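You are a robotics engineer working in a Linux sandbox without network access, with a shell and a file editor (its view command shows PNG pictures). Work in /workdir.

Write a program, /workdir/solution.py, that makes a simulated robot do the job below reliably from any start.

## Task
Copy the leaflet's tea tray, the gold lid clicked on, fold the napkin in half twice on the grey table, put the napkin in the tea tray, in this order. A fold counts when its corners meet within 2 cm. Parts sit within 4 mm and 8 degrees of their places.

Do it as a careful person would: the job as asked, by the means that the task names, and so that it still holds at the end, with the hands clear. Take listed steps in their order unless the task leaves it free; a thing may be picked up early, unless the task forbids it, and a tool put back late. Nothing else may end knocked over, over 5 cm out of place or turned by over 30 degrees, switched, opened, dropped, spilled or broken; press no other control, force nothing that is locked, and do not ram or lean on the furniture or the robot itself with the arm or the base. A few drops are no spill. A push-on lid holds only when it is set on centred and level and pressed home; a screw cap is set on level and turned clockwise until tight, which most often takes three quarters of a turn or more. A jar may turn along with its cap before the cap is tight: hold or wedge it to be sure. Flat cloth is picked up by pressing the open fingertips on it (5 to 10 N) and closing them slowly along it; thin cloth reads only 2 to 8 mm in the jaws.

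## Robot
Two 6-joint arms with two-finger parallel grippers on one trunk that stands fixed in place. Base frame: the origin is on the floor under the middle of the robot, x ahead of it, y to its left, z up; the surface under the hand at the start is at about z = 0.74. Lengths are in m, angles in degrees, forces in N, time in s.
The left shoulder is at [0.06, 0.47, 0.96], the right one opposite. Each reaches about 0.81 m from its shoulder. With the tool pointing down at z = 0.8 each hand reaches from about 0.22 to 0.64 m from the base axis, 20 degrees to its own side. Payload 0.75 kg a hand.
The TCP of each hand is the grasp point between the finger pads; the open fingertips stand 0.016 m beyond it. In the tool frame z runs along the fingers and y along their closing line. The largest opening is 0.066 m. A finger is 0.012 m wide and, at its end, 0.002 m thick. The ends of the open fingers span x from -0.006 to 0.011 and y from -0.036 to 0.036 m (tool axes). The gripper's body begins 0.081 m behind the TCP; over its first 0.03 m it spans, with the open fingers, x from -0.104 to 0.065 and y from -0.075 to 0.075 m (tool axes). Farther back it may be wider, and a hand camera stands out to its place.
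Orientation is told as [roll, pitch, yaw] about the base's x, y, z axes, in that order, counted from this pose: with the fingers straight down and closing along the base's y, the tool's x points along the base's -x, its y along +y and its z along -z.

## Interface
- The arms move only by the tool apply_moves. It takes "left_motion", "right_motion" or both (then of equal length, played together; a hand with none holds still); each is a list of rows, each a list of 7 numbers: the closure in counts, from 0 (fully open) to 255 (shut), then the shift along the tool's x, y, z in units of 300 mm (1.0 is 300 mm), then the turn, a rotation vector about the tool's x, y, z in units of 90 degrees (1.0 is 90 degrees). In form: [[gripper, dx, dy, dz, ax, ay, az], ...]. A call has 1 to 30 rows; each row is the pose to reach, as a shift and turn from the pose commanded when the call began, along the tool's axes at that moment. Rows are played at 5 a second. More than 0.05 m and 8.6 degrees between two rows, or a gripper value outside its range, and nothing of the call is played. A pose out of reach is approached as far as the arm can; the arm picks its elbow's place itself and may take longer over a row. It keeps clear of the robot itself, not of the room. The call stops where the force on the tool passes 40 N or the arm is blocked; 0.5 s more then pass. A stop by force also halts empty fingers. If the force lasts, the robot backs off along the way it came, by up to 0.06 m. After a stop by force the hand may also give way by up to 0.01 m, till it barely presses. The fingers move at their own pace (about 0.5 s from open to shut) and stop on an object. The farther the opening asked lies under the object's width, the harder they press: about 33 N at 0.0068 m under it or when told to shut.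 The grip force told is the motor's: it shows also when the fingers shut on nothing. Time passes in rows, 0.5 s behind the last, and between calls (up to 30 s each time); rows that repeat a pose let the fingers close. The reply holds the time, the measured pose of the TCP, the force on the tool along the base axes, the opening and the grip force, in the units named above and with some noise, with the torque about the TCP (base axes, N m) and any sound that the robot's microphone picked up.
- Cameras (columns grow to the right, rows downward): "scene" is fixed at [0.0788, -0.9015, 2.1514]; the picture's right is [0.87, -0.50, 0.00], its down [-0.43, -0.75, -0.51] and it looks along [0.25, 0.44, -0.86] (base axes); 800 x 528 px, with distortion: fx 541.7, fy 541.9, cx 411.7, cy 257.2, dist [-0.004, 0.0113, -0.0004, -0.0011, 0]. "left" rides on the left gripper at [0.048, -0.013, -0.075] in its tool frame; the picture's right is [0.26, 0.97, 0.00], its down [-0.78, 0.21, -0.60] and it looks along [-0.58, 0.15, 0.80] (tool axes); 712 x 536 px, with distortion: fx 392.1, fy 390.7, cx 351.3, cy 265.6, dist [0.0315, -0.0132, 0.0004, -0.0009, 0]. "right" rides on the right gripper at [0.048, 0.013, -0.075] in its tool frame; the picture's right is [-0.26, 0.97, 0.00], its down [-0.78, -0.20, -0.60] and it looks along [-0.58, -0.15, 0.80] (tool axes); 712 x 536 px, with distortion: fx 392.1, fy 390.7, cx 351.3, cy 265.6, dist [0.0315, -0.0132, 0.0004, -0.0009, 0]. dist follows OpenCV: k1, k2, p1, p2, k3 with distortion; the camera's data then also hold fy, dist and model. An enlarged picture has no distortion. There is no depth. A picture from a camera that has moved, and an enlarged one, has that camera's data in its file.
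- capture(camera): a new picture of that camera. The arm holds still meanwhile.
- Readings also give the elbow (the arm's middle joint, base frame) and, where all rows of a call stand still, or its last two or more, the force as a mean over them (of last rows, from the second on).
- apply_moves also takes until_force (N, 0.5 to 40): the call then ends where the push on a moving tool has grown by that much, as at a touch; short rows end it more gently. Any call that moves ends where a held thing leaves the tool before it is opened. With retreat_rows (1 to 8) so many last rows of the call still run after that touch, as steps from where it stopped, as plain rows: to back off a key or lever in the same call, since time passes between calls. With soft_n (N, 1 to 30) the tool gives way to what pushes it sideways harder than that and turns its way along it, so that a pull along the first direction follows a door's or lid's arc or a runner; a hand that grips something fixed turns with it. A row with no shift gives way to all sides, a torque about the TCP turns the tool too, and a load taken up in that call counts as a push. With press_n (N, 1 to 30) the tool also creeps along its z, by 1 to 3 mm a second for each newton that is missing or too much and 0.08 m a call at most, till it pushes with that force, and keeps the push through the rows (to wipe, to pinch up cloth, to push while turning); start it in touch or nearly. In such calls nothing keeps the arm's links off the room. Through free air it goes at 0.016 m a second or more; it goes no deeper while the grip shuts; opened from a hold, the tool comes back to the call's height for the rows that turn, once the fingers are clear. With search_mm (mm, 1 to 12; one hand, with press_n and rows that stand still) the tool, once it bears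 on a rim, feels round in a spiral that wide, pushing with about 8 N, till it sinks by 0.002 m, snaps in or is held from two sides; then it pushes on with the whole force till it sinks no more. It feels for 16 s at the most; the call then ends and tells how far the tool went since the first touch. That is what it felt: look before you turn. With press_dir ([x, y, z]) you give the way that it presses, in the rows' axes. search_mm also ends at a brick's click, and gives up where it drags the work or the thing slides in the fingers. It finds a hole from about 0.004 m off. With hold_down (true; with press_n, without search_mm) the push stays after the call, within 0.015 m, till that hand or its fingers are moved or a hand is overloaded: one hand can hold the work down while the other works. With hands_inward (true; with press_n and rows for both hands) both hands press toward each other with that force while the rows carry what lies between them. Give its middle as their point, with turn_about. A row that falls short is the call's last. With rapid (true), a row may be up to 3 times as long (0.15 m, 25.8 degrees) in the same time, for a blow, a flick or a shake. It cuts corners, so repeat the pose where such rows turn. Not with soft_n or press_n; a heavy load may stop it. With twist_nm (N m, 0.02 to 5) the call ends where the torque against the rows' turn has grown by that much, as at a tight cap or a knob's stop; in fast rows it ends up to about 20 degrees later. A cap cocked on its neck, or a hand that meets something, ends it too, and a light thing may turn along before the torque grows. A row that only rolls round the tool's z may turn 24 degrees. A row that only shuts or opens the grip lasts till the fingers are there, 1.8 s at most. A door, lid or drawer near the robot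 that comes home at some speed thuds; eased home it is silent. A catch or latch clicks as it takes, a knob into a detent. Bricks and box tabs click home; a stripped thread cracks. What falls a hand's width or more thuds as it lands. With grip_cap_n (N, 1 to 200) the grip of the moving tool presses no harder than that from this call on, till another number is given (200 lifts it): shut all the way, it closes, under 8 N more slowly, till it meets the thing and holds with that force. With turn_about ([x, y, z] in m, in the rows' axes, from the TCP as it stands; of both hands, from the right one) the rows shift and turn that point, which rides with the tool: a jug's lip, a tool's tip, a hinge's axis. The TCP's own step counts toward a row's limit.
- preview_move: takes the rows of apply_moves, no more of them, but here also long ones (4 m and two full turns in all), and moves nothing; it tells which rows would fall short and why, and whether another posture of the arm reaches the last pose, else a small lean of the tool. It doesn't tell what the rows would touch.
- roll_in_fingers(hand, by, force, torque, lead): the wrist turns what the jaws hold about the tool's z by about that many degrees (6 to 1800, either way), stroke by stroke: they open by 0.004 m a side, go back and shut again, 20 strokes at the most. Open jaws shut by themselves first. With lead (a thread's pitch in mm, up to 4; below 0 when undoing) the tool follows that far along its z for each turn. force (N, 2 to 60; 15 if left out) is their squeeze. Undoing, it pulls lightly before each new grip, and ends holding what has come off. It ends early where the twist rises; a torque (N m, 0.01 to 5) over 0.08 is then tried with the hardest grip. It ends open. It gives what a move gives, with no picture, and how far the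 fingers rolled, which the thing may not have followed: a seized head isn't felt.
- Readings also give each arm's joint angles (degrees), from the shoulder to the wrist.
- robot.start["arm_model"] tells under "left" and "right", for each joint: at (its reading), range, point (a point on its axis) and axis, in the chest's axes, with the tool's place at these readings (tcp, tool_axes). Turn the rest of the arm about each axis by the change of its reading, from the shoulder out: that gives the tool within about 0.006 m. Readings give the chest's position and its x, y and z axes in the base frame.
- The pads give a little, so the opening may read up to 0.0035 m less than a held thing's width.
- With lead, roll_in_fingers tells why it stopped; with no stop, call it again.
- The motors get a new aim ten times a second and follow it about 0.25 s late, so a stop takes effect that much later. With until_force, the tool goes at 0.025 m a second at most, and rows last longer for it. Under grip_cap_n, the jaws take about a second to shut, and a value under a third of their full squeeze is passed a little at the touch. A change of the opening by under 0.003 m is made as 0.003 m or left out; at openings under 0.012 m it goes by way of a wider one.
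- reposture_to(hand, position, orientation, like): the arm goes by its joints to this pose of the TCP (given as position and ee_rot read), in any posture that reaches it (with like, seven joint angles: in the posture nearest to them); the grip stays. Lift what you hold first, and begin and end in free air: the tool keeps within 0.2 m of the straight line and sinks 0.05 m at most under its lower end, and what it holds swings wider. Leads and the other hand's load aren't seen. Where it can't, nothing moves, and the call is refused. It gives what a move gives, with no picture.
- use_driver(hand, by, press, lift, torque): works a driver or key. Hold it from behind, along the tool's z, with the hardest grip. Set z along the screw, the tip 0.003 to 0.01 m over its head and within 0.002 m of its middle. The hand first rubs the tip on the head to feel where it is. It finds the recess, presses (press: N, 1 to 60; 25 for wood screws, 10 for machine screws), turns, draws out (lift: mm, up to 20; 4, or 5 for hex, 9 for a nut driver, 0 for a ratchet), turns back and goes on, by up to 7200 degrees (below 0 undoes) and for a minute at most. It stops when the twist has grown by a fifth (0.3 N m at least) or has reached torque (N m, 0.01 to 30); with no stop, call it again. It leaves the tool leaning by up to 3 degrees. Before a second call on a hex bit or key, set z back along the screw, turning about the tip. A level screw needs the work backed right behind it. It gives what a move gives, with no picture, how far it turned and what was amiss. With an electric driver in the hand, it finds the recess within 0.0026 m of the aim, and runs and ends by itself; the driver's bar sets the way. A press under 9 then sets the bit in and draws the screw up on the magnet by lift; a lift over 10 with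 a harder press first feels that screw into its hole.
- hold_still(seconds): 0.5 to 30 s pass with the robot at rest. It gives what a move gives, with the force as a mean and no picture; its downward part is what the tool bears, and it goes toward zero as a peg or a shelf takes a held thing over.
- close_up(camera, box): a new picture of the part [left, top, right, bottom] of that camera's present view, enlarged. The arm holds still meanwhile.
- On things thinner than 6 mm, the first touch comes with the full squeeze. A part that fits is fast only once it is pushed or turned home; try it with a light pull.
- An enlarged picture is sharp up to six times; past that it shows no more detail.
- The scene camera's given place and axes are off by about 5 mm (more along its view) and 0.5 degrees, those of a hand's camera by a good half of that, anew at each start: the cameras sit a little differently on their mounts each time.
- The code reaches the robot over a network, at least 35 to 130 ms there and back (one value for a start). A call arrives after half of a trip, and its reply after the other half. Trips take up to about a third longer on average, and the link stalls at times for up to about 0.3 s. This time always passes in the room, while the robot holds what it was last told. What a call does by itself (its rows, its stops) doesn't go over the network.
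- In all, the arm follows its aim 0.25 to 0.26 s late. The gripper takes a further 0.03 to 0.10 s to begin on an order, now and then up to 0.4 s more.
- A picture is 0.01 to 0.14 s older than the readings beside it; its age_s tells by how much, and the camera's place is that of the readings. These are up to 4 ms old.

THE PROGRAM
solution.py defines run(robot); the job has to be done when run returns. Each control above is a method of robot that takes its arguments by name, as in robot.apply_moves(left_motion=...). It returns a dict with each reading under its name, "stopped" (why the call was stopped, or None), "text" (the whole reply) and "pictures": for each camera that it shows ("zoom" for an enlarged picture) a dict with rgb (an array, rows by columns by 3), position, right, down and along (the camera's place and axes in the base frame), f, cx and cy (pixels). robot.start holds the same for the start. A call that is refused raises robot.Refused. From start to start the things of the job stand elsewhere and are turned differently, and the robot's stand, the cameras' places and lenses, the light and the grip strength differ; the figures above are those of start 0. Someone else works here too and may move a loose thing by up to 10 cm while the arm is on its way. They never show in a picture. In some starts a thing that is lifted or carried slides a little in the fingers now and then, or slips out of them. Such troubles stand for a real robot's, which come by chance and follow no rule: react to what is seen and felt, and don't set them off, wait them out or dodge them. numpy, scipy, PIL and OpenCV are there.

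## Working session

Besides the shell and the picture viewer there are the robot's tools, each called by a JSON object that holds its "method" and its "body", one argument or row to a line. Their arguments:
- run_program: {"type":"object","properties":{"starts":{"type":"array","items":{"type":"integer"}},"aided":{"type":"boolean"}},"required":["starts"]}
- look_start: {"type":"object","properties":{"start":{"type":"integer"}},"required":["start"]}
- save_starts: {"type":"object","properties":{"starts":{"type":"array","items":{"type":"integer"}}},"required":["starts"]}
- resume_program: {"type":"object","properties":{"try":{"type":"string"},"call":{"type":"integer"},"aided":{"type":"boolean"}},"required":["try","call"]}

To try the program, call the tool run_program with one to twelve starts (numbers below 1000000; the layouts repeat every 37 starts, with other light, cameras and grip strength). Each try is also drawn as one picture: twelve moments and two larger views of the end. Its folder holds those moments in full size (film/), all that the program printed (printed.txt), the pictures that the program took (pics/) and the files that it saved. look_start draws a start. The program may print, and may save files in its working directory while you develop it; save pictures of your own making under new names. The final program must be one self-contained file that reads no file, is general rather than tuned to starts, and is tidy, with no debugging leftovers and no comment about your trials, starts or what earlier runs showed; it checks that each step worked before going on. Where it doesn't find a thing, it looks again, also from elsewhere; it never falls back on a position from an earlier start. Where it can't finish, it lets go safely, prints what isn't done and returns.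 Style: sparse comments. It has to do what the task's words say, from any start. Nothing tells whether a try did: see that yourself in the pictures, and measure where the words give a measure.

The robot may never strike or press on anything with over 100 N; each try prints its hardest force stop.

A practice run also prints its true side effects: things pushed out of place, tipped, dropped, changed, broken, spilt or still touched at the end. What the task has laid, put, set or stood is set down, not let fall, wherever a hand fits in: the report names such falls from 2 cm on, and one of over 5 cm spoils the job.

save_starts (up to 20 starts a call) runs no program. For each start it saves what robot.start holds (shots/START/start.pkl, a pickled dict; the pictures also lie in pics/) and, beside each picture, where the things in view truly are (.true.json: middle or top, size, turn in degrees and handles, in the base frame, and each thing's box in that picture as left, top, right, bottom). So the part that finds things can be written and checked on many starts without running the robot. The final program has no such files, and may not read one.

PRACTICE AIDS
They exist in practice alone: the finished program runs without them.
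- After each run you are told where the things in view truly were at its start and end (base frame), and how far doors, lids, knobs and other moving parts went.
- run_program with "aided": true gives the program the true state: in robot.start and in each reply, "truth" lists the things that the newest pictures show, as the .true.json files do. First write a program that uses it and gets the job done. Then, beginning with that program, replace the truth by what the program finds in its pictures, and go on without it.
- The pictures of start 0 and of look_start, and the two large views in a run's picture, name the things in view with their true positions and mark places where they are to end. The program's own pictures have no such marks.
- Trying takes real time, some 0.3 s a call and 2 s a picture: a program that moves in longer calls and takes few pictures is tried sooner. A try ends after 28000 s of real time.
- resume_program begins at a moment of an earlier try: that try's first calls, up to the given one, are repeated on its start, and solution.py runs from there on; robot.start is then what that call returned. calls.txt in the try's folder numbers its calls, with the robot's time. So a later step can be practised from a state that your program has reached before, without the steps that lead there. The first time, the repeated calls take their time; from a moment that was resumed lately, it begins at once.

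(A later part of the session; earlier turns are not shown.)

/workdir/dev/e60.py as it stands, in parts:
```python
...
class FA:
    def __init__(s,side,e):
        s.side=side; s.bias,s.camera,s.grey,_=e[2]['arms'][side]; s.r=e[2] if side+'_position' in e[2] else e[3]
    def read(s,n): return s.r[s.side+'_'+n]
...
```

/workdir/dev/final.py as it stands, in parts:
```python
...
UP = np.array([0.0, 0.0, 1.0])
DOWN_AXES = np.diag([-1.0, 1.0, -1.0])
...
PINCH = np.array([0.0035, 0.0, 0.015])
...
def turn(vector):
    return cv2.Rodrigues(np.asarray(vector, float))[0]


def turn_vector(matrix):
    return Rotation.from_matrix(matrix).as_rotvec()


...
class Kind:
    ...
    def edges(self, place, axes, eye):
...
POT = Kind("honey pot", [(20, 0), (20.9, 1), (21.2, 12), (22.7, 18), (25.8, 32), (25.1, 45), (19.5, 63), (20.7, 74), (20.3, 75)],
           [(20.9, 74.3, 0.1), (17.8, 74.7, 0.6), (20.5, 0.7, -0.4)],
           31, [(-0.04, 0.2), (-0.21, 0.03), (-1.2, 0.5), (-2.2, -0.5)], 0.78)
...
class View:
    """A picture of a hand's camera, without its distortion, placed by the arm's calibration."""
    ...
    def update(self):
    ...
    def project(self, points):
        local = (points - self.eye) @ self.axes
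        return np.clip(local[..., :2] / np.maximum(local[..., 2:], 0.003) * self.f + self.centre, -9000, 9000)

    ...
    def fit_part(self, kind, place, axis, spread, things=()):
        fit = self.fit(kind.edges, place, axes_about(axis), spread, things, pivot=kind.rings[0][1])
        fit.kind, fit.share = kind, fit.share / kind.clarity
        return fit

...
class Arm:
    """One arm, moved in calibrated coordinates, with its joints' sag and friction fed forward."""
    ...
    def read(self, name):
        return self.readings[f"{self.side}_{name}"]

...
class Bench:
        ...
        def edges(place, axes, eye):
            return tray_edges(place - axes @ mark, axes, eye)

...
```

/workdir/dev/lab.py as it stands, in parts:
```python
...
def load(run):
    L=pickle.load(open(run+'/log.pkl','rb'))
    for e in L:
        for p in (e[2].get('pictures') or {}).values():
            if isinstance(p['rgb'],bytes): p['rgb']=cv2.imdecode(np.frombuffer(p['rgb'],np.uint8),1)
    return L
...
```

View /workdir/dev/n131.jpg

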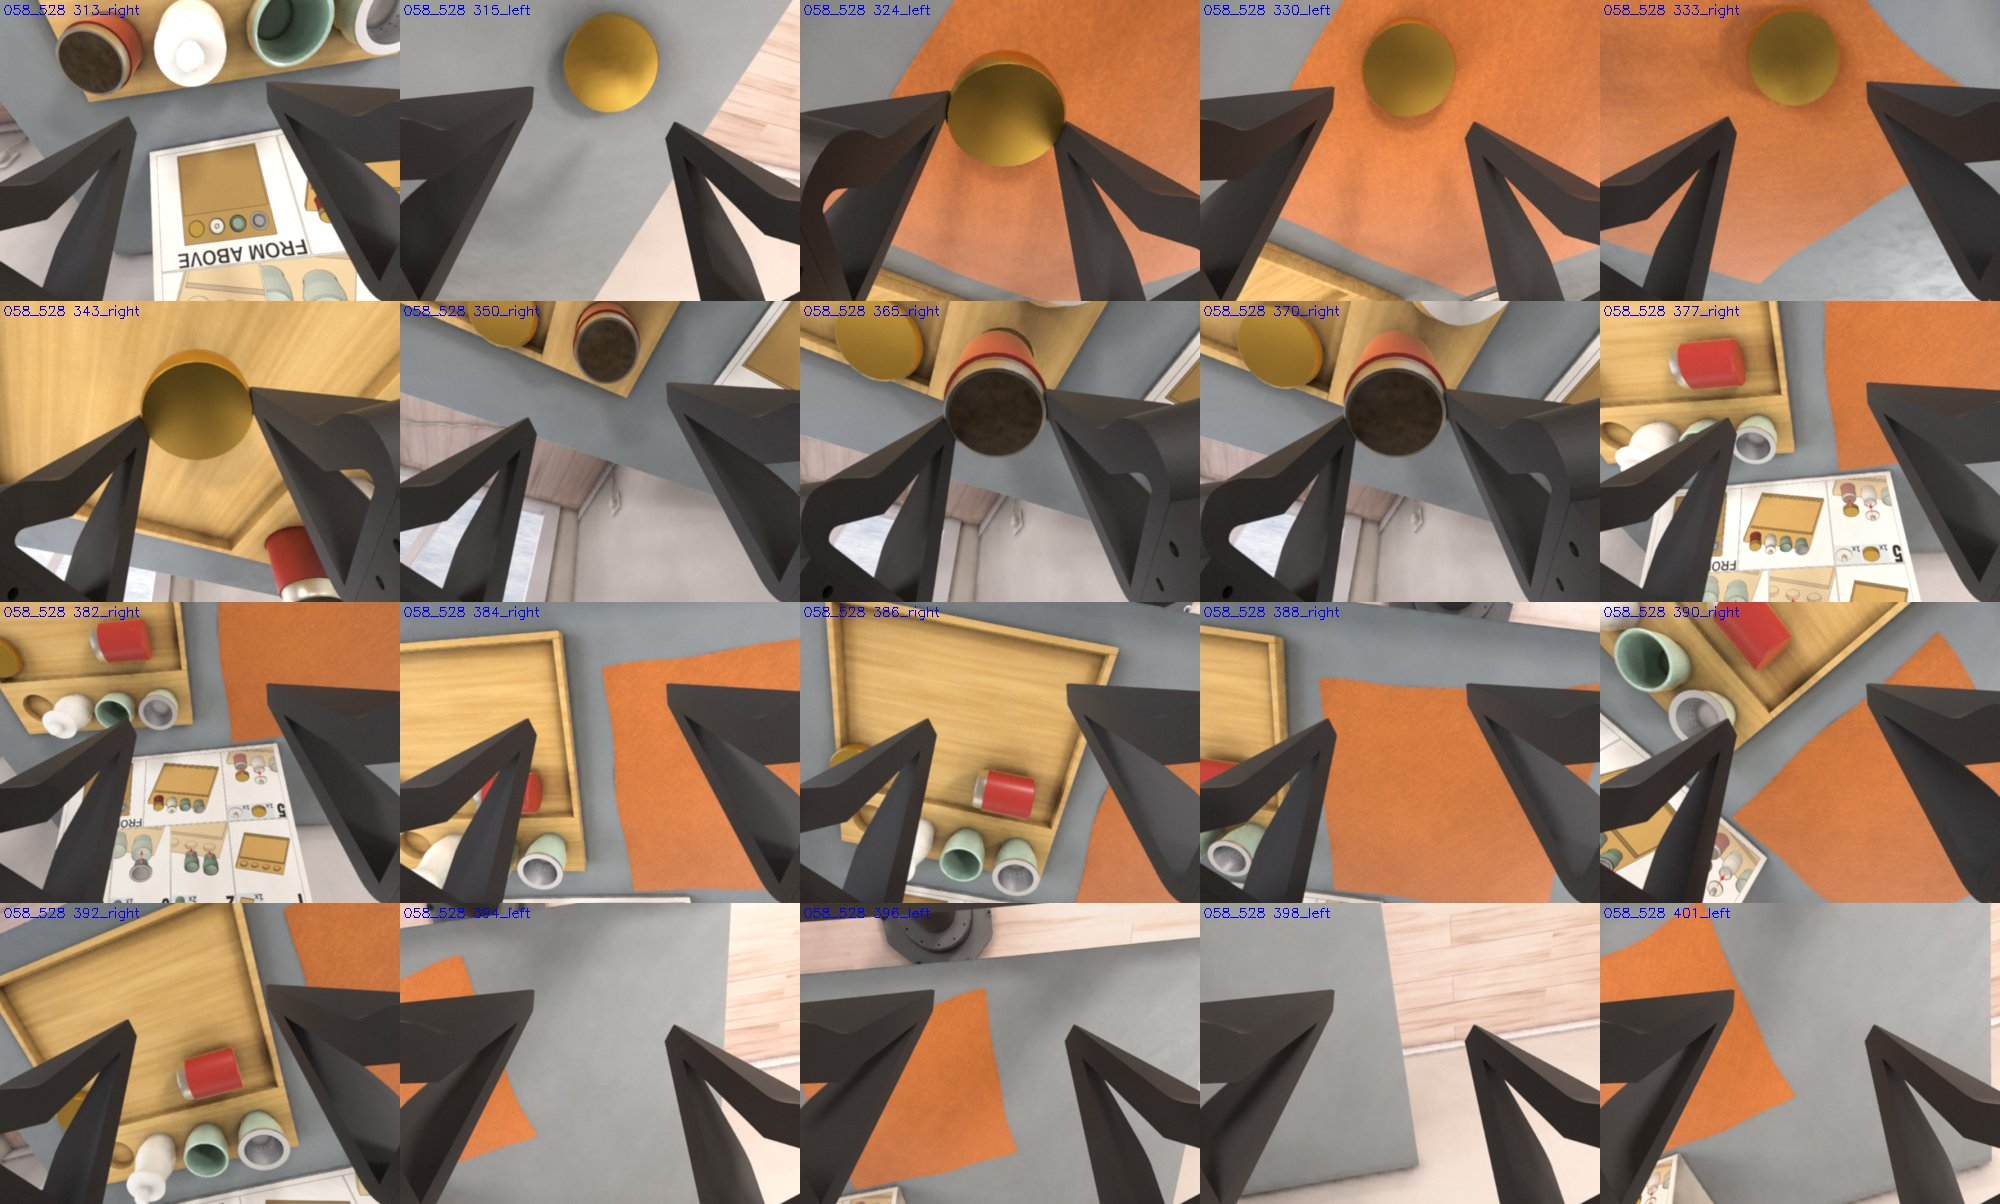

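```bash
cd /workdir && sed -n 1,55p src/b_see.py; sed -n 250,330p src/b_see.py; ls dev/*.py | tr '\n' ' '
```

```text
class Kind:
    """A round part. In mm: its profile (radius, height), its rings (radius, height, dip toward the eye) and the height
    of the fingertips on it. Then the limits of its top's looks, as View.looks gives them, and how clearly its edges show."""

    def __init__(self, name, profile, rings, grasp, looks, clarity=1.0):
        self.name, self.looks, self.clarity = name, np.array(looks), clarity
        self.radii, self.heights = np.array(profile).T / 1000
        self.rings = np.array(rings) / 1000
        self.height, self.radius = self.heights[-1], self.radii.max()
        self.grasp = grasp / 1000
        self.room_to_slide = max(0.022, self.height - self.grasp - 0.009)
        self.width = 2 * self.radius_at(self.grasp + np.arange(0, 0.012, 0.001)).max()

    def radius_at(self, heights):
        return np.interp(heights, self.heights, self.radii)

    def depth(self, place, axis, points):
        """How deep points lie in the part; below 0 outside it."""
        offsets = points - place
        z = offsets @ axis
        r = np.sqrt(np.maximum((offsets ** 2).sum(-1) - z ** 2, 0))
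        return np.minimum(self.radius_at(z) - r, np.minimum(z, self.height - z))

    def hides(self, place, axis, points, eye, margin):
        rays = unit(eye - points)
        nearest = ((place + axis * self.height / 2 - points) * rays).sum(-1)
        steps = np.clip(nearest[:, None] + np.linspace(-0.045, 0.045, 46), 0.001, norm(eye - points)[:, None])
        return self.depth(place, axis, points[:, None] + steps[..., None] * rays[:, None]).max(1) > -margin

    def edges(self, place, axes, eye):
        axis = axes[:, 2]
        height = (eye - place) @ axis
        out = eye - place - height * axis
        u = unit(out)
        v = np.cross(axis, u)
        a = np.linspace(0, 2 * np.pi, 48, endpoint=False)[:, None]
        points = [r * (np.cos(a) * u + np.sin(a) * v) + (z - sag * np.cos(a)) * axis for r, z, sag in self.rings]
        tangents = [np.cos(a) * v - np.sin(a) * u] * len(points)
        z = np.arange(0.003, self.height - 0.003, 0.0002)
        r, slope = self.radius_at(z), (self.radius_at(z + 0.002) - self.radius_at(z - 0.002)) / 0.004
        cosine = np.clip((r + slope * (height - z)) / (norm(out) + 1e-9), -1, 1)
        run = np.cumsum(np.hypot(r * np.gradient(np.arccos(cosine)), 0.0002 * norm(unit(eye - place) @ axes[:, :2]))) // 0.003
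        keep = (np.diff(run, prepend=0) > 0) & (abs(cosine) < 1) & (abs(slope) < 0.42)
        z, r, slope, cosine = (x[keep, None] for x in (z, r, slope, cosine))
        for side in (1, -1):
            outward = cosine * u + side * np.sqrt(1 - cosine ** 2) * v
            points.append(r * outward + z * axis)
            tangents.append(axis + slope * outward)
        points, tangents = place + np.vstack(points), np.vstack(tangents)
        seen = ~self.hides(place, axis, points, eye, -0.0007)
        return points[seen], tangents[seen]


        return points, self.sample(pixels), self.shows(pixels)

    def likely_places(self, outlines, z, low, high, cell, blur, count):
        """Where on a level plane the picture's edges best follow one of the outlines (points and tangents about 0)."""
        border = max(abs(points).max() for points, _ in outlines) + cell
        points, colours, shown = self.from_above(z, np.subtract(low, border), np.add(high, border), cell)
        gy, gx = np.gradient(np.log(colours + 40), axis=(0, 1))
        energy = (gx ** 2 + gy ** 2).sum(2) + 0.025 ** 2
        fields = [cv2.GaussianBlur(f / energy * shown, (0, 0), blur / cell) for f in ((gy ** 2 - gx ** 2).sum(2), -2 * (gx * gy).sum(2))]
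        half, scores = int(border / cell) + 1, []
        for outline, tangents in outlines:
            columns, rows = (np.round(outline[:, :2] / cell).astype(int) + half).T
            angles, score = 2 * np.arctan2(tangents[:, 1], tangents[:, 0]), 0
            for field, weights in zip(fields, (np.cos(angles), np.sin(angles))):
                kernel = np.zeros((2 * half + 1, 2 * half + 1), np.float32)
                np.add.at(kernel, (rows, columns), weights / len(outline))
                score = score + cv2.filter2D(field.astype(np.float32), -1, kernel, borderType=cv2.BORDER_CONSTANT)
            scores.append(score * np.all((points[..., :2] >= low) & (points[..., :2] <= high), 2))
        best = np.max(scores, 0)
        peaks = np.argwhere((best > 0.08) & (best >= cv2.dilate(best, np.ones((13, 13), np.uint8))))
        peaks = sorted(map(tuple, peaks), key=lambda peak: -best[peak])[:count]
        return [(points[peak], np.argmax([score[peak] for score in scores])) for peak in peaks]

    def likely_parts(self, kind, low, high, z, count):
        a = np.linspace(0, 2 * np.pi, 120, endpoint=False)
        radius, height, _ = kind.rings[0]
        rings = [(np.c_[np.cos(a), np.sin(a)] * radius * scale, np.c_[-np.sin(a), np.cos(a)]) for scale in (0.88, 0.94, 1, 1.06)]
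        return [p - height * UP for p, _ in self.likely_places(rings, z + height, low, high, 0.0015, 0.001, count)]

    def note_grey(self):
        """Keeps the table's colour, as this camera shows it."""
        _, colours, shown = self.from_above(TABLE_Z, (0.31, -0.42), (0.66, 0.52), 0.004)
        colours = colours[shown & (np.ptp(colours, axis=2) < 0.3 * colours.max(2)) & (colours.min(2) > 60)]
        if len(colours) > 900:
            self.arm.greys.append(np.median(colours, 0))
            self.arm.grey = np.median(self.arm.greys, 0)

    def colours_on(self, fit, radii, height):
        a, r = (g.ravel()[:, None] for g in np.meshgrid(np.linspace(0, 6.1, 30), radii))
        pixels = self.project(fit.place + r * (np.cos(a) * fit.axes[:, 0] + np.sin(a) * fit.axes[:, 1]) + height * fit.axis)
        pixels = pixels[self.shows(pixels)]
        return self.sample(pixels) if len(pixels) else np.zeros((1, 3))

    def looks(self, kind, fit):
        """The top's log red/green, blue/green and brightness against the table, and its darkest tenth against its rim."""
        radius, height, _ = kind.rings[0]
        top, rim = self.colours_on(fit, radius * np.linspace(0.15, 0.7, 5), height), self.colours_on(fit, [radius - 0.0014], height)
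        red, green, blue = np.log((np.median(top, 0) + 5) / (self.arm.grey + 5))
        return np.array([red - green, blue - green, green, np.log((np.percentile(top.mean(1), 10) + 5) / (np.median(rim.mean(1)) + 5))])

    def resembles(self, kind, fit):
        looks = self.looks(kind, fit)
        return bool(np.all((looks > kind.looks[:, 0]) & (looks < kind.looks[:, 1])))

    def find_parts(self, kinds, low, high, z, doubt, things=(), known=()):
        """The upright parts within an area, best first; doubt is how far the camera's tilt may be off."""
        found = []
        for kind in kinds:
            expected = [at(thing.place, z) for thing in known if thing.kind is kind and np.all((thing.place[:2] > low) & (thing.place[:2] < high))]
            for place in expected + self.likely_parts(kind, low, high, z, 3 + int(9 * norm(np.subtract(high, low)))):
                if self.resembles_roughly(kind, place):
                    depth = 0.003 + 0.7 * doubt * norm(place - self.eye) + 0.004 * (z > TABLE_Z)
                    fit = self.fit_part(kind, place, UP, [0.004, 0.004, depth, doubt, doubt, 0], things)
                    fit.score = fit.share + 0.0008 * fit.count - 0.02 * ((fit.place[2] - z) / depth) ** 2
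                    if fit.share > 0.52 and fit.score > 0.57 and fit.in_view > 0.55 and self.resembles(kind, fit):
                        found.append(fit)
        kept = []
        for fit in sorted(found, key=lambda fit: -fit.score):
            top = fit.place + fit.kind.rings[0][1] * fit.axis
            if all(norm(np.cross(unit(top - self.eye), other.place + other.kind.rings[0][1] * other.axis - self.eye)) > 0.025 for other in kept):
                kept.append(fit)
        return kept

    def resembles_roughly(self, kind, place):
        looks = self.looks(kind, Fit(place, np.eye(3)))[:2]
        return np.all((looks > kind.looks[:2, 0] - 0.1) & (looks < kind.looks[:2, 1] + 0.1))

    def find_tray(self, doubt):
        yaws = np.radians(np.arange(-24, 25, 6))
        outlines = [tray_edges(np.zeros(3), about_z(yaw), UP) for yaw in yaws]
        spread = [0.008, 0.008, 0.3 * doubt, doubt, doubt, 0.04]
dev/base0.py dev/cl.py dev/cloth0.py dev/data.py dev/e1.py dev/e10.py dev/e11.py dev/e12.py dev/e13.py dev/e14.py dev/e15.py dev/e2.py dev/e20.py dev/e21.py dev/e22.py dev/e23.py dev/e24.py dev/e25.py dev/e26.py dev/e27.py dev/e28.py dev/e3.py dev/e30.py dev/e31.py dev/e32.py dev/e33.py dev/e34.py dev/e35.py dev/e36.py dev/e37.py dev/e38.py dev/e39.py dev/e4.py dev/e40.py dev/e41.py dev/e42.py dev/e43.py dev/e44.py dev/e45.py dev/e46.py dev/e47.py dev/e48.py dev/e5.py dev/e50.py dev/e51.py dev/e52.py dev/e53.py dev/e54.py dev/e55.py dev/e56.py dev/e57.py dev/e58.py dev/e6.py dev/e60.py dev/e61.py dev/e7.py dev/e8.py dev/e9.py dev/fg.py dev/fg2.py dev/fg3.py dev/fin.py dev/final.py dev/final_058.py dev/fit0.py dev/fr.py dev/fr2.py dev/fr3.py dev/kin.py dev/lab.py dev/leaf.py dev/m1.py dev/m2.py dev/m3.py dev/m4.py dev/m5.py dev/m6.py dev/mock.py dev/mont.py dev/overview.py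 dev/p1.py dev/p60.py dev/p61.py dev/pk.py dev/pp.py dev/prof.py dev/pt.py dev/q.py dev/rec.py dev/sq.py dev/stats.py dev/t_a2.py dev/t_all.py dev/t_b2.py dev/t_c.py dev/t_c2.py dev/t_c55.py dev/t_cl.py dev/t_ctl.py dev/t_d2.py dev/t_data.py dev/t_e.py dev/t_e2.py dev/t_f2.py dev/t_fold.py dev/t_g.py dev/t_g2.py dev/t_h2.py dev/t_i2.py dev/t_j2.py dev/t_k2.py dev/t_l2.py dev/t_m.py dev/t_m1.py dev/t_m2.py dev/t_mid.py dev/t_n.py dev/t_n2.py dev/t_p.py dev/t_pinch.py dev/t_q.py dev/t_r.py dev/t_s.py dev/t_t.py dev/t_tray.py dev/t_u.py dev/t_v.py dev/t_w.py dev/t_x.py dev/t_y.py dev/t_z.py dev/tx.py dev/util.py dev/util2.py dev/v0.py dev/zs.py 
```

```bash
cd /workdir && cat src/c_arm.py; cat src/f_run.py; cat dev/mk.sh; ls runs/058_start537; cat runs/058_start537/pics/207_right.json | head -c 900
```

```text
def hand_points(opening):
    """Points on the outside of the fingers, the camera and the gripper's body, in the tool frame."""
    points = []
    for s in (0, 0.006, 0.012, 0.02, 0.03, 0.04, 0.052, 0.065, 0.08):
        for x in np.linspace(-0.0012 - 0.36 * s, 0.0086 + 0.205 * s, 3):
            points += [(x, side * (opening / 2 + y), 0.015 - s) for side in (1, -1) for y in (0.1 * s, 0.0023 + 0.42 * s)]
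    points += [(x, y, -0.07) for x in (0.035, 0.05, 0.065) for y in (-0.03, -0.01, 0.01, 0.03)]
    points += [(x, y, -0.081) for x in np.linspace(-0.104, 0.03, 7) for y in np.linspace(-0.075, 0.075, 7)]
    points += [(0.065, y, z) for y in np.linspace(-0.06, 0.06, 5) for z in (-0.081, -0.11, -0.14)]
    return np.array(points)


def body_points(kind):
    a, z = (g.ravel() for g in np.meshgrid(np.linspace(0, 2 * np.pi, 12, endpoint=False), np.linspace(0, kind.height, 4)))
    return np.c_[kind.radius * np.cos(a), kind.radius * np.sin(a), z]


class Arm:
    """One arm, moved in calibrated coordinates, with its joints' sag and friction fed forward."""

    STILL = np.radians([0.025, 0.025, 0.035, 0.08, 0.08, 0.25])

    def __init__(self, robot, readings, side):
        self.robot, self.readings, self.side = robot, readings, side
        self.shoulder, self.outward = SHOULDER[side], 1 if side == "left" else -1
        s = self.outward
        sight = np.array([[0.256 * s, 0.967, 0], [-0.7755, 0.205 * s, -0.597], [-0.577, 0.153 * s, 0.802]]).T
        self.camera = np.array([0.048, -0.013 * s, -0.075]), turn(turn_vector(sight))
        self.bias = np.zeros(6)
        self.greys, self.grey = [], np.array([145.0, 150.0, 150.0])
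        self.grip, self.held, self.origin, self.snapped = 0.0, None, None, False
        self.aim, self.synced = None, False
        self.guess_aim()
        camera, share = View(robot.start["pictures"][side], self).fit_camera()
        if share > 0.6:
            self.camera = camera
        self.first = View(robot.start["pictures"][side], self)
        self.room = cv2.distanceTransform(self.first.clear.astype(np.uint8), cv2.DIST_L2, 3)

    def read(self, name):
        return self.readings[f"{self.side}_{name}"]

    def joints(self):
        axes = Rotation.from_euler("xyz", self.read("ee_rot"), degrees=True).as_matrix() @ DOWN_AXES
        return inverse(self.side, np.array(self.read("position")), axes)

    def pose(self):
        return forward(self.side, self.joints() + self.bias)

    def bearing(self, place):
        return np.degrees(np.arctan2(place[1] - self.shoulder[1], place[0] - self.shoulder[0]))

    def span(self, place, axes):
        return norm(place - HAND * axes[:, 2] - self.shoulder)

    def reaches(self, place, axes, margin=0.0):
        if self.span(place, axes) > REACH - margin:
            return False
        q = inverse(self.side, place, axes)
        return bool(np.all(q > JOINT_LOW + 8 * margin) and np.all(q < JOINT_HIGH - 8 * margin))

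    def drawn_in(self, place, axes):
        """The pose, pulled toward the shoulder if it is out of reach."""
        inward = at(unit((self.shoulder - place + HAND * axes[:, 2])[:2]), 0)
        for _ in range(300):
            if self.span(place, axes) < REACH - 0.001 and inverse(self.side, place, axes)[1] < JOINT_HIGH[1]:
                break
            place = place + 0.001 * inward
        return place, axes

    def tilted(self, tips, axes, toward, margin=0.004):
        """The fingertips' pose, tilted toward a direction as little as the reach needs."""
        pivot = np.cross(UP, at(toward, 0))
        turned = (turn(pivot * np.radians(angle)) @ axes for angle in sorted(range(-60, 61), key=abs))
        return tips, next((t for t in turned if self.reaches(tips - t @ PINCH, t, margin)), axes)

    def margins(self, pose, points):
        """How far the points would show from the picture's border and the open fingers, at their own distance."""
        eye, axes = compose(pose, self.camera)
        local = (points - eye) @ axes
        spots = local[:, :2] / np.maximum(local[:, 2:], 0.01) * self.first.f + self.first.centre
        columns, rows = np.clip(spots, 0, np.array(self.room.shape[::-1]) - 1).astype(int).T
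        return self.room[rows, columns] * norm(local) / self.first.f

    def note(self, reply):
        if "out of reach" in reply["text"]:
            reply["stopped"] = reply["stopped"] or "a pose was out of reach"
        self.snapped |= "snap" in str(reply.get("heard"))
        self.readings.update(reply)
        return reply

    def look(self):
        view = View(self.robot.capture(camera=self.side)["pictures"][self.side], self)
        view.note_grey()
        return view

    def guess_aim(self):
        q = self.joints()
        self.aim, self.synced = q + joint_slack(q)[0], False

    def resync(self):
        """Makes the commanded pose known again; only in free air."""
        if self.synced:
            return
        self.guess_aim()
        place, axes = forward(self.side, self.aim)
        angles = Rotation.from_matrix(axes @ DOWN_AXES).as_euler("xyz", degrees=True)
        try:
            self.note(self.robot.reposture_to(hand=self.side, position=place.tolist(), orientation=angles.tolist(),
                                              like=self.read("joint angles")))
            self.synced = True
        except self.robot.Refused:
            pass

    def line(self, stops, step=0.036, start=None):
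        """Poses along straight lines through the stops, one a row, slowing down at each stop."""
        place, axes = start or self.pose()
        poses = []
        for i, (goal, goal_axes) in enumerate(stops):
            rotation = turn_vector(goal_axes @ axes.T)
            count = int(np.ceil(max(norm(goal - place) / step, np.degrees(norm(rotation)) / 6.5) + 1e-6))
            shares = np.arange(1, count + 1) / count
            if norm(goal - place) / count > (0.004 if i == len(stops) - 1 else 0.016):
                shares = np.r_[0.35 / count, shares[:-1], 1 - 0.4 / count, 1 - 0.1 / count, 1]
            poses += [self.drawn_in(place + s * (goal - place), turn(s * rotation) @ axes) for s in shares]
            place, axes = goal, goal_axes
        return poses

    def aims_for(self, poses, trim=False):
        q = self.joints()
        sag, band = joint_slack(q)
        lead = self.aim - q - sag
        excess = (lead - np.clip(lead, -band, band)) * trim
        aims, anchor, lead = [], q, np.zeros(6)
        for place, axes in poses:
            goal = inverse(self.side, place, axes) - self.bias
            moving = abs(goal - anchor) > self.STILL
            lead = np.where(moving, np.sign(goal - anchor), lead)
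            anchor = np.where(moving, goal, anchor)
            sag, band = joint_slack(goal)
            aims.append(goal + sag + band * lead + excess * (excess * lead > 0))
        return aims

    def row_for(self, aim):
        shift, axes = relative(forward(self.side, self.aim), forward(self.side, aim))
        return [self.grip, *(shift / 0.3).tolist(), *(turn_vector(axes) / (np.pi / 2)).tolist()]

    def move(self, *stops, step=0.036, **options):
        return play({self: self.aims_for(self.line(stops, step))}, **options)

    def settle(self, place, axes, within=0.0007, tries=4):
        for _ in range(tries):
            if norm(self.pose()[0] - place) < within and norm(turn_vector(axes @ self.pose()[1].T)) < 0.012:
                break
            play({self: self.aims_for(self.line([(place, axes)], 0.012), trim=True)})

    def creep_up(self, millimetres):
        place, axes = self.pose()
        play({self: self.aims_for([(place + step / 1000 * UP, axes) for step in range(1, millimetres + 1)])})

    def pressing_aim(self, force):
        """The aim at which the fingertips press straight down from where they are, driven by the shoulder alone."""
        q = self.joints()
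        points, pivots = joint_axes(self.side, q + self.bias)
        sag, band = joint_slack(q)
        return q + sag - force * np.cross(pivots, self.tips() - points)[:, 2] / STIFFNESS + band * [0, 1, 0, 0, 0, 0]

    def tips(self):
        place, axes = self.pose()
        return place + axes @ PINCH

    def relax(self):
        """Stops pressing on whatever the hand touches."""
        q = self.joints()
        return play({self: [q + joint_slack(q)[0]]})

    def open_to(self, opening):
        self.grip = float(np.clip(255 * (1 - opening / FULL_OPENING), 0, 255))

    def set_opening(self, opening, **options):
        self.open_to(opening)
        return play({self: [self.aim]}, **options)

    def feel(self, rows, **options):
        """Plays rows under force control, after which the commanded pose is no longer known."""
        reply = self.note(self.robot.apply_moves(**{f"{self.side}_motion": rows}, **options))
        self.guess_aim()
        return reply


def play(plans, **options):
    """Plays joint aims, a row each, for one arm or both."""
    arms = list(plans)
    steps = [np.array([arm.aim for arm in arms])]
    for i in range(max(len(aims) for aims in plans.values())):
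        last, aims = steps[-1], np.array([plans[arm][min(i, len(plans[arm]) - 1)] for arm in arms])
        for count in range(1 + int(abs(aims - last).max() / 0.3), 99):
            between = np.linspace(last, aims, count + 1)
            changes = [relative(forward(arm.side, a[k]), forward(arm.side, b[k])) for k, arm in enumerate(arms) for a, b in zip(between, between[1:])]
            if all(norm(shift) < 0.047 and norm(turn_vector(axes)) < 0.14 for shift, axes in changes):
                break
        steps += list(between[1:])
    for begin in range(1, len(steps), 30):
        reply = send({arm: [aims[i] for aims in steps[begin:begin + 30]] for i, arm in enumerate(arms)}, **options)
        if reply["stopped"]:
            break
    return reply


def send(plans, openings=None, **options):
    """One call with the joint aims as they are, and with an opening for each row if these are given."""
    rows = {f"{arm.side}_motion": [] for arm in plans}
    for arm, aims in plans.items():
        for i, aim in enumerate(aims):
            if openings is not None:
                arm.open_to(openings[i])
            rows[f"{arm.side}_motion"].append(arm.row_for(aim))
    reply = arm.note(arm.robot.apply_moves(**rows, **options))
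    for arm, aims in plans.items():
        arm.aim = aims[-1]
        if reply["stopped"]:
            arm.guess_aim()
    return reply


def glide(stops, step):
    """Takes the fingertips of one hand, or of both in step, through stops: {arm: (fingertips, axes)}."""
    now = {arm: (arm.tips(), arm.pose()[1]) for arm in stops[0]}
    poses = {arm: [] for arm in now}
    for stop in stops:
        turns = {arm: turn_vector(stop[arm][1] @ now[arm][1].T) for arm in now}
        count = 1 + int(max(max(norm(stop[arm][0] - now[arm][0]) / step, np.degrees(norm(turns[arm])) / 4) for arm in now))
        shares = np.arange(1, count + 1) / count
        if stop is stops[-1]:
            shares = np.r_[shares[:-1], 1 - 0.4 / count, 1 - 0.1 / count, 1]
        for arm, (tips, axes) in now.items():
            for share in shares:
                turned = turn(share * turns[arm]) @ axes
                poses[arm].append(arm.drawn_in(tips + share * (stop[arm][0] - tips) - turned @ PINCH, turned))
        now = stop
    return play({arm: arm.aims_for(poses[arm]) for arm in poses})


def press(forces):
    """Presses the fingertips straight down where they touch."""
    aims = {arm: arm.pressing_aim(force) for arm, force in forces.items()}
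    return play({arm: [*np.linspace(arm.aim, aim, 4)[1:], aim] for arm, aim in aims.items()})


def clear_hands(bench):
    for arm in bench.arms:
        try:
            if arm.held:
                bench.put_back(arm)
            arm.set_opening(FULL_OPENING)
            if arm.pose()[0][2] < 0.86:
                bench.back_off(arm, 0.06)
            bench.travel(arm, bench.rest_pose(arm))
        except (Trouble, arm.robot.Refused) as trouble:
            print(f"The {arm.side} hand could not be parked: {trouble}")


def run(robot):
    bench = Bench(robot)
    robot.bench = bench  #D
    napkin = Napkin(bench)
    steps = [("laying the tea tray", (bench.survey, napkin.find, bench.lay_tray)), ("the first fold", (napkin.fold_once,)),
             ("the second fold", (napkin.fold_again,)), ("putting the napkin in the tray", (napkin.put_in_tray,))]
    try:
        while steps:
            for action in steps[0][1]:
                action()
            steps.pop(0)
    except (Trouble, GiveUp, robot.Refused) as trouble:
        print(f"Not done: {', '.join(name for name, _ in steps)}, because {trouble}.")
    clear_hands(bench)
#!/bin/bash
cd /workdir; (cat src/[a-e]_*.py; sed 's/^def run(robot)/def whole(robot)/' src/f_run.py; cat dev/rec.py dev/util2.py dev/$1.py) > solution.py; python -c "import ast;ast.parse(open('solution.py').read())"
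calls.txt
film
film.png
pics
printed.txt
solution.py
{"position": [0.3755, -0.4181, 0.9017], "right": [-0.6812, 0.732, 0.0044], "down": [0.5961, 0.5514, 0.5837], "along": [0.4249, 0.4002, -0.8119], "f": 392.1, "cx": 351.3, "cy": 265.6, "fy": 390.7, "dist": [0.0315, -0.0132, 0.0004, -0.0009, 0], "model": "radial", "age_s": 0.032}
```

```bash
cd /workdir; sed -n 105,186p src/b_see.py; ls runs/058_start537/pics | head -8; cat runs/058_start537/pics/000_right.json; cat dev/p1.py | head -20; cat dev/t_c.py; grep -n "def hand_axes" -A8 src/a_kin.py; grep -n "^PINCH" src/a_kin.py
```

```text
    """The fingers' outline in the tool frame, running with the finger on its right."""
    tip_back, tip_front = np.array([-1.23, -0.1, 15]), np.array([8.55, -0.1, 15])
    lines = [(tip_back, tip_front, 8, 0.15, 0.85), ([8.55, 2.27, 15], [15.73, 17.03, -20], 20, 0.04, 0.75),
             ([-17.39, 4.37, -30], tip_back, 24, 0, 0.96)]
    points, tangents = [], []
    for side in (1, -1):
        for a, b, count, begin, end in lines:
            a, b = ((np.array(p) / 1000 + [0, opening / 2, 0]) * [1, side, 1] for p in (a, b))
            points.append(a + np.linspace(begin, end, count)[:, None] * (b - a))
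            tangents.append(np.tile(unit(b - a) * side, (count, 1)))
    return np.vstack(points), np.vstack(tangents)


class Fit:
    """Where a model's edges lie in a picture, and what share of them was found there."""

    def __init__(self, place, axes, kind=None):
        self.place, self.axes, self.axis, self.kind = place, axes, axes[:, 2], kind
        self.share = self.count = self.in_view = self.score = 0


class View:
    """A picture of a hand's camera, without its distortion, placed by the arm's calibration."""

    FINGER = np.array([[-1.2, -0.1, 15], [8.6, -0.1, 15], [8.6, 2.3, 15], [14.5, 14.5, -14], [21, 29, -40], [5, 45, -60],
                       [-28.2, 7.4, -60]]) / 1000

    def __init__(self, picture, arm):
        self.arm, self.joints, self.opening = arm, arm.joints(), arm.read("opening")
        self.f, self.centre = picture["f"], np.array([picture["cx"], picture["cy"]])
        lens = np.array([[self.f, 0, picture["cx"]], [0, self.f, picture["cy"]], [0, 0, 1]])
        given = lens * [[1, 1, 1], [1, picture.get("fy", self.f) / self.f, 1], [1, 1, 1]]
        size = picture["rgb"].shape[1::-1]
        maps = cv2.initUndistortRectifyMap(given, np.array(picture.get("dist", [0] * 5), float), None, lens, size, cv2.CV_32FC1)
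        rgb = cv2.remap(picture["rgb"], *maps, cv2.INTER_CUBIC, borderMode=cv2.BORDER_REPLICATE)
        self.rgb = cv2.GaussianBlur(rgb.astype(np.float32), (0, 0), 0.8)
        self.update()

    def update(self):
        self.tool = forward(self.arm.side, self.joints + self.arm.bias)
        self.eye, self.axes = compose(self.tool, self.arm.camera)
        hidden = np.zeros(self.rgb.shape[:2], np.uint8)
        for side in (1, -1):
            corners = (self.FINGER + [0, self.opening / 2, 0]) * [1, side, 1]
            cv2.fillPoly(hidden, [np.round(self.project(self.tool[0] + corners @ self.tool[1].T)).astype(np.int32)], 1)
        self.clear = cv2.dilate(hidden, np.ones((9, 9), np.uint8)) == 0
        self.clear[:3] = self.clear[-3:] = self.clear[:, :3] = self.clear[:, -3:] = False

    def project(self, points):
        local = (points - self.eye) @ self.axes
        return np.clip(local[..., :2] / np.maximum(local[..., 2:], 0.003) * self.f + self.centre, -9000, 9000)

    def sample(self, pixels):
        flat = pixels.reshape(len(pixels), -1, 2).astype(np.float32)
        return cv2.remap(self.rgb, flat, None, cv2.INTER_LINEAR, borderMode=cv2.BORDER_REPLICATE).reshape(*pixels.shape[:-1], 3)

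    def shows(self, pixels):
        spots = np.clip(np.round(pixels).astype(int), 0, np.array(self.clear.shape[::-1]) - 1)
        return self.clear[spots[..., 1], spots[..., 0]]

    def unhidden(self, points, things, margin=0.002):
        seen = self.shows(self.project(points))
        for thing in things:
            if seen.any():
                seen[seen] = ~thing.kind.hides(thing.place, thing.axis, points[seen], self.eye, margin)
        return seen

    def steps_across(self, pixels, normals, reach, tint):
        """Edge strength (0 to 1) at half-pixel steps along the normals, and each peak's exact offset."""
        offsets = np.arange(-2 * reach - 3, 2 * reach + 4) / 2
        spots = pixels[:, None] + offsets[:, None] * normals[:, None]
        along = normals[:, None, ::-1] * [1, -1]
        before, after = self.sample(spots - 1.5 * along), self.sample(spots + 1.5 * along)
        colours = (before + after + self.sample(spots)) / 3
        change = colours[:, 4:] - colours[:, :-4]
        size = norm(change) if tint is None else np.maximum(change @ tint, 0)
        left, middle, right = size[:, :-2], size[:, 1:-1], size[:, 2:]
        peak = (middle >= left) & (middle > right) & self.shows(spots[:, 3:-3])
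        contrast = np.maximum(middle - 0.8 * norm(after - before)[:, 3:-3], 0) / (colours[:, 3:-3].mean(2) + 60)
        exact = offsets[3:-3] + 0.25 * (left - right) / np.minimum(left - 2 * middle + right, -1e-6)
        return peak * contrast ** 2 / (contrast ** 2 + 0.045 ** 2), exact

000_left.json
000_left.png
000_right.json
000_right.png
000_scene.json
000_scene.png
005_right.json
005_right.png
{"position": [0.2971, -0.0513, 1.0586], "right": [0.2485, 0.9684, -0.022], "down": [0.7839, -0.1877, 0.5919], "along": [0.569, -0.1643, -0.8058], "f": 392.1, "cx": 351.3, "cy": 265.6, "fy": 390.7, "dist": [0.0315, -0.0132, 0.0004, -0.0009, 0], "model": "radial", "age_s": 0.017}import re
def sub(f,a,b):
    s=open(f).read(); assert s.count(a)==1,(f,a,s.count(a)); open(f,'w').write(s.replace(a,b))
B,C,D,E,F=('src/'+n for n in('b_see.py','c_arm.py','d_job.py','e_cloth.py','f_run.py'))
def main(robot):
    k=variant(robot)
    V.update(dl=.007); LOG('DL',V['dl']*1000)
    b=prepare(robot); N=Napkin(b)
    N.fold_once(); N.fold_again(); N.put_in_tray()
79:def hand_axes(heading, lean=0.0):
80-    """Tool axes with the fingers leaning from straight down toward the heading (degrees)."""
81-    return about_z(np.radians(heading)) @ about_y(-np.radians(lean)) @ DOWN_AXES
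82-
83-
84-def forward(side, q):
85-    upper = about_z(q[0]) @ about_y(q[1])
86-    fore = upper @ about_y(q[2])
87-    axes = fore @ about_z(q[3]) @ about_y(q[4]) @ about_z(q[5])
14:PINCH = np.array([0.0035, 0.0, 0.015])
```

```bash
cd /workdir && cat > dev/g1.py <<'EOF'
import json,sys,time,cv2,numpy as np,types
exec(open('dev/final.py').read())
d='runs/058_start537/pics/'
def pic(n):
    j=json.load(open(d+n+'.json')); j['rgb']=cv2.imread(d+n+'.png')[...,::-1].copy(); return j
def reading(j,side,op):
    s=1 if side=='left' else -1
    sight=turn(turn_vector(np.array([[0.256*s,0.967,0],[-0.7755,0.205*s,-0.597],[-0.577,0.153*s,0.802]]).T))
    A=np.array([j['right'],j['down'],j['along']]).T@sight.T; A=turn(turn_vector(A))
    p=np.array(j['position'])-A@[0.048,-0.013*s,-0.075]
    return {side+'_position':p,side+'_ee_rot':Rotation.from_matrix(A@DOWN_AXES).as_euler('xyz',degrees=True),side+'_opening':op}
j=pic('000_right'); R=reading(j,'right',.0659); robot=types.SimpleNamespace(start={'pictures':{'right':j}})
arm=Arm(robot,R,'right'); ims=[]
for n in ('207_right','210_right','215_right'):
    j=pic(n); R.update(reading(j,'right',.039)); v=View(j,arm); kind=POT
    place,axes=v.tool; tips=place+axes@PINCH
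    print(n,'lean',np.degrees(np.arccos(-axes[2,2])))
    t=time.time(); res=[]
    for grip in (kind.grasp,(kind.grasp+kind.height)/2,kind.height-0.01):
        for ang in range(-60,61,15):
            axis=turn(np.radians(ang)*axes[:,1])@UP
            f=v.fit_part(kind,tips-grip*axis,axis,np.array([.004,.004,.004,.1,.1,0]))
            res.append((f.share,f.count,grip,ang,f))
    res.sort(key=lambda r:-r[0]); print(time.time()-t)
    for r in res[:6]: print('  ',np.round(r[:4],3),np.round(axes.T@(r[4].place+r[4].axis*kind.height-tips)*1000),np.round(np.degrees(np.arccos(r[4].axis[2]))))
    f=v.fit_part(kind,tips-kind.grasp*UP,UP,np.array([.002,.002,.002,.04,.04,0])*3); print('  plain',f.share,f.count,np.round(axes.T@(f.place+f.axis*kind.height-tips)*1000))
    im=v.rgb.astype(np.uint8)[...,::-1].copy(); f=res[0][4]
    for p in v.project(kind.edges(f.place,f.axes,v.eye)[0]): cv2.circle(im,tuple(map(int,p)),2,(0,0,255),-1)
    ims.append(im[100:450,200:550])
cv2.imwrite('dev/n132.jpg',np.hstack(ims))
EOF
python dev/g1.py
```

```text
207_right lean 0.9833337738028733
1.869434118270874
   [ 6.76e-01  9.20e+01  6.50e-02 -4.50e+01] [  0.  -1. -11.] 42.0
   [ 6.4e-01  9.0e+01  6.5e-02 -3.0e+01] [ -2.  -1. -10.] 34.0
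   [ 6.26e-01  9.20e+01  6.50e-02 -1.50e+01] [ -3.  -2. -10.] 25.0
   [ 5.99e-01  1.00e+02  5.30e-02 -4.50e+01] [  0.  -1. -12.] 48.0
   [ 5.97e-01  8.40e+01  5.30e-02 -3.00e+01] [  2.  -1. -15.] 30.0
   [ 5.72e-01  7.60e+01  5.30e-02 -1.50e+01] [  1.   2. -20.] 24.0
  plain 0.3318724860611133 98 [ -6. -11. -55.]
210_right lean 0.7516594851574445
1.487734317779541
   [ 7.04e-01  9.50e+01  6.50e-02 -4.50e+01] [  1.  -0. -13.] 50.0
   [ 6.18e-01  9.00e+01  6.50e-02 -3.00e+01] [ -4.  -1. -10.] 26.0
   [ 5.88e-01  9.00e+01  6.50e-02 -1.50e+01] [ -4.  -1. -10.] 26.0
   [ 5.11e-01  8.70e+01  5.30e-02 -3.00e+01] [  1.  -1. -13.] 32.0
   [ 4.85e-01  6.30e+01  3.10e-02 -1.50e+01] [  5.   3. -36.] 25.0
   [ 4.74e-01  1.18e+02  6.50e-02 -6.00e+01] [-1. -1. -4.] 58.0
  plain 0.3007730142040046 83 [  3.   3. -37.]
215_right lean 0.77109513726749
0.9816431999206543
   [ 5.44e-01  5.90e+01  3.10e-02 -1.50e+01] [  4.   4. -40.] 27.0
   [ 5.09e-01  1.18e+02  6.50e-02 -6.00e+01] [ -2.  -1. -12.] 63.0
   [4.45e-01 1.30e+02 3.10e-02 1.50e+01] [-15.  -0. -35.] 15.0
   [4.07e-01 1.36e+02 3.10e-02 3.00e+01] [-22.  -2. -32.] 22.0
   [ 3.99e-01  1.02e+02  6.50e-02 -4.50e+01] [-1. -2. -8.] 51.0
   [3.93e-01 1.22e+02 6.50e-02 1.50e+01] [ -7.  -3. -12.] 5.0
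  plain 0.4323288716329689 88 [  3.   4. -43.]
```

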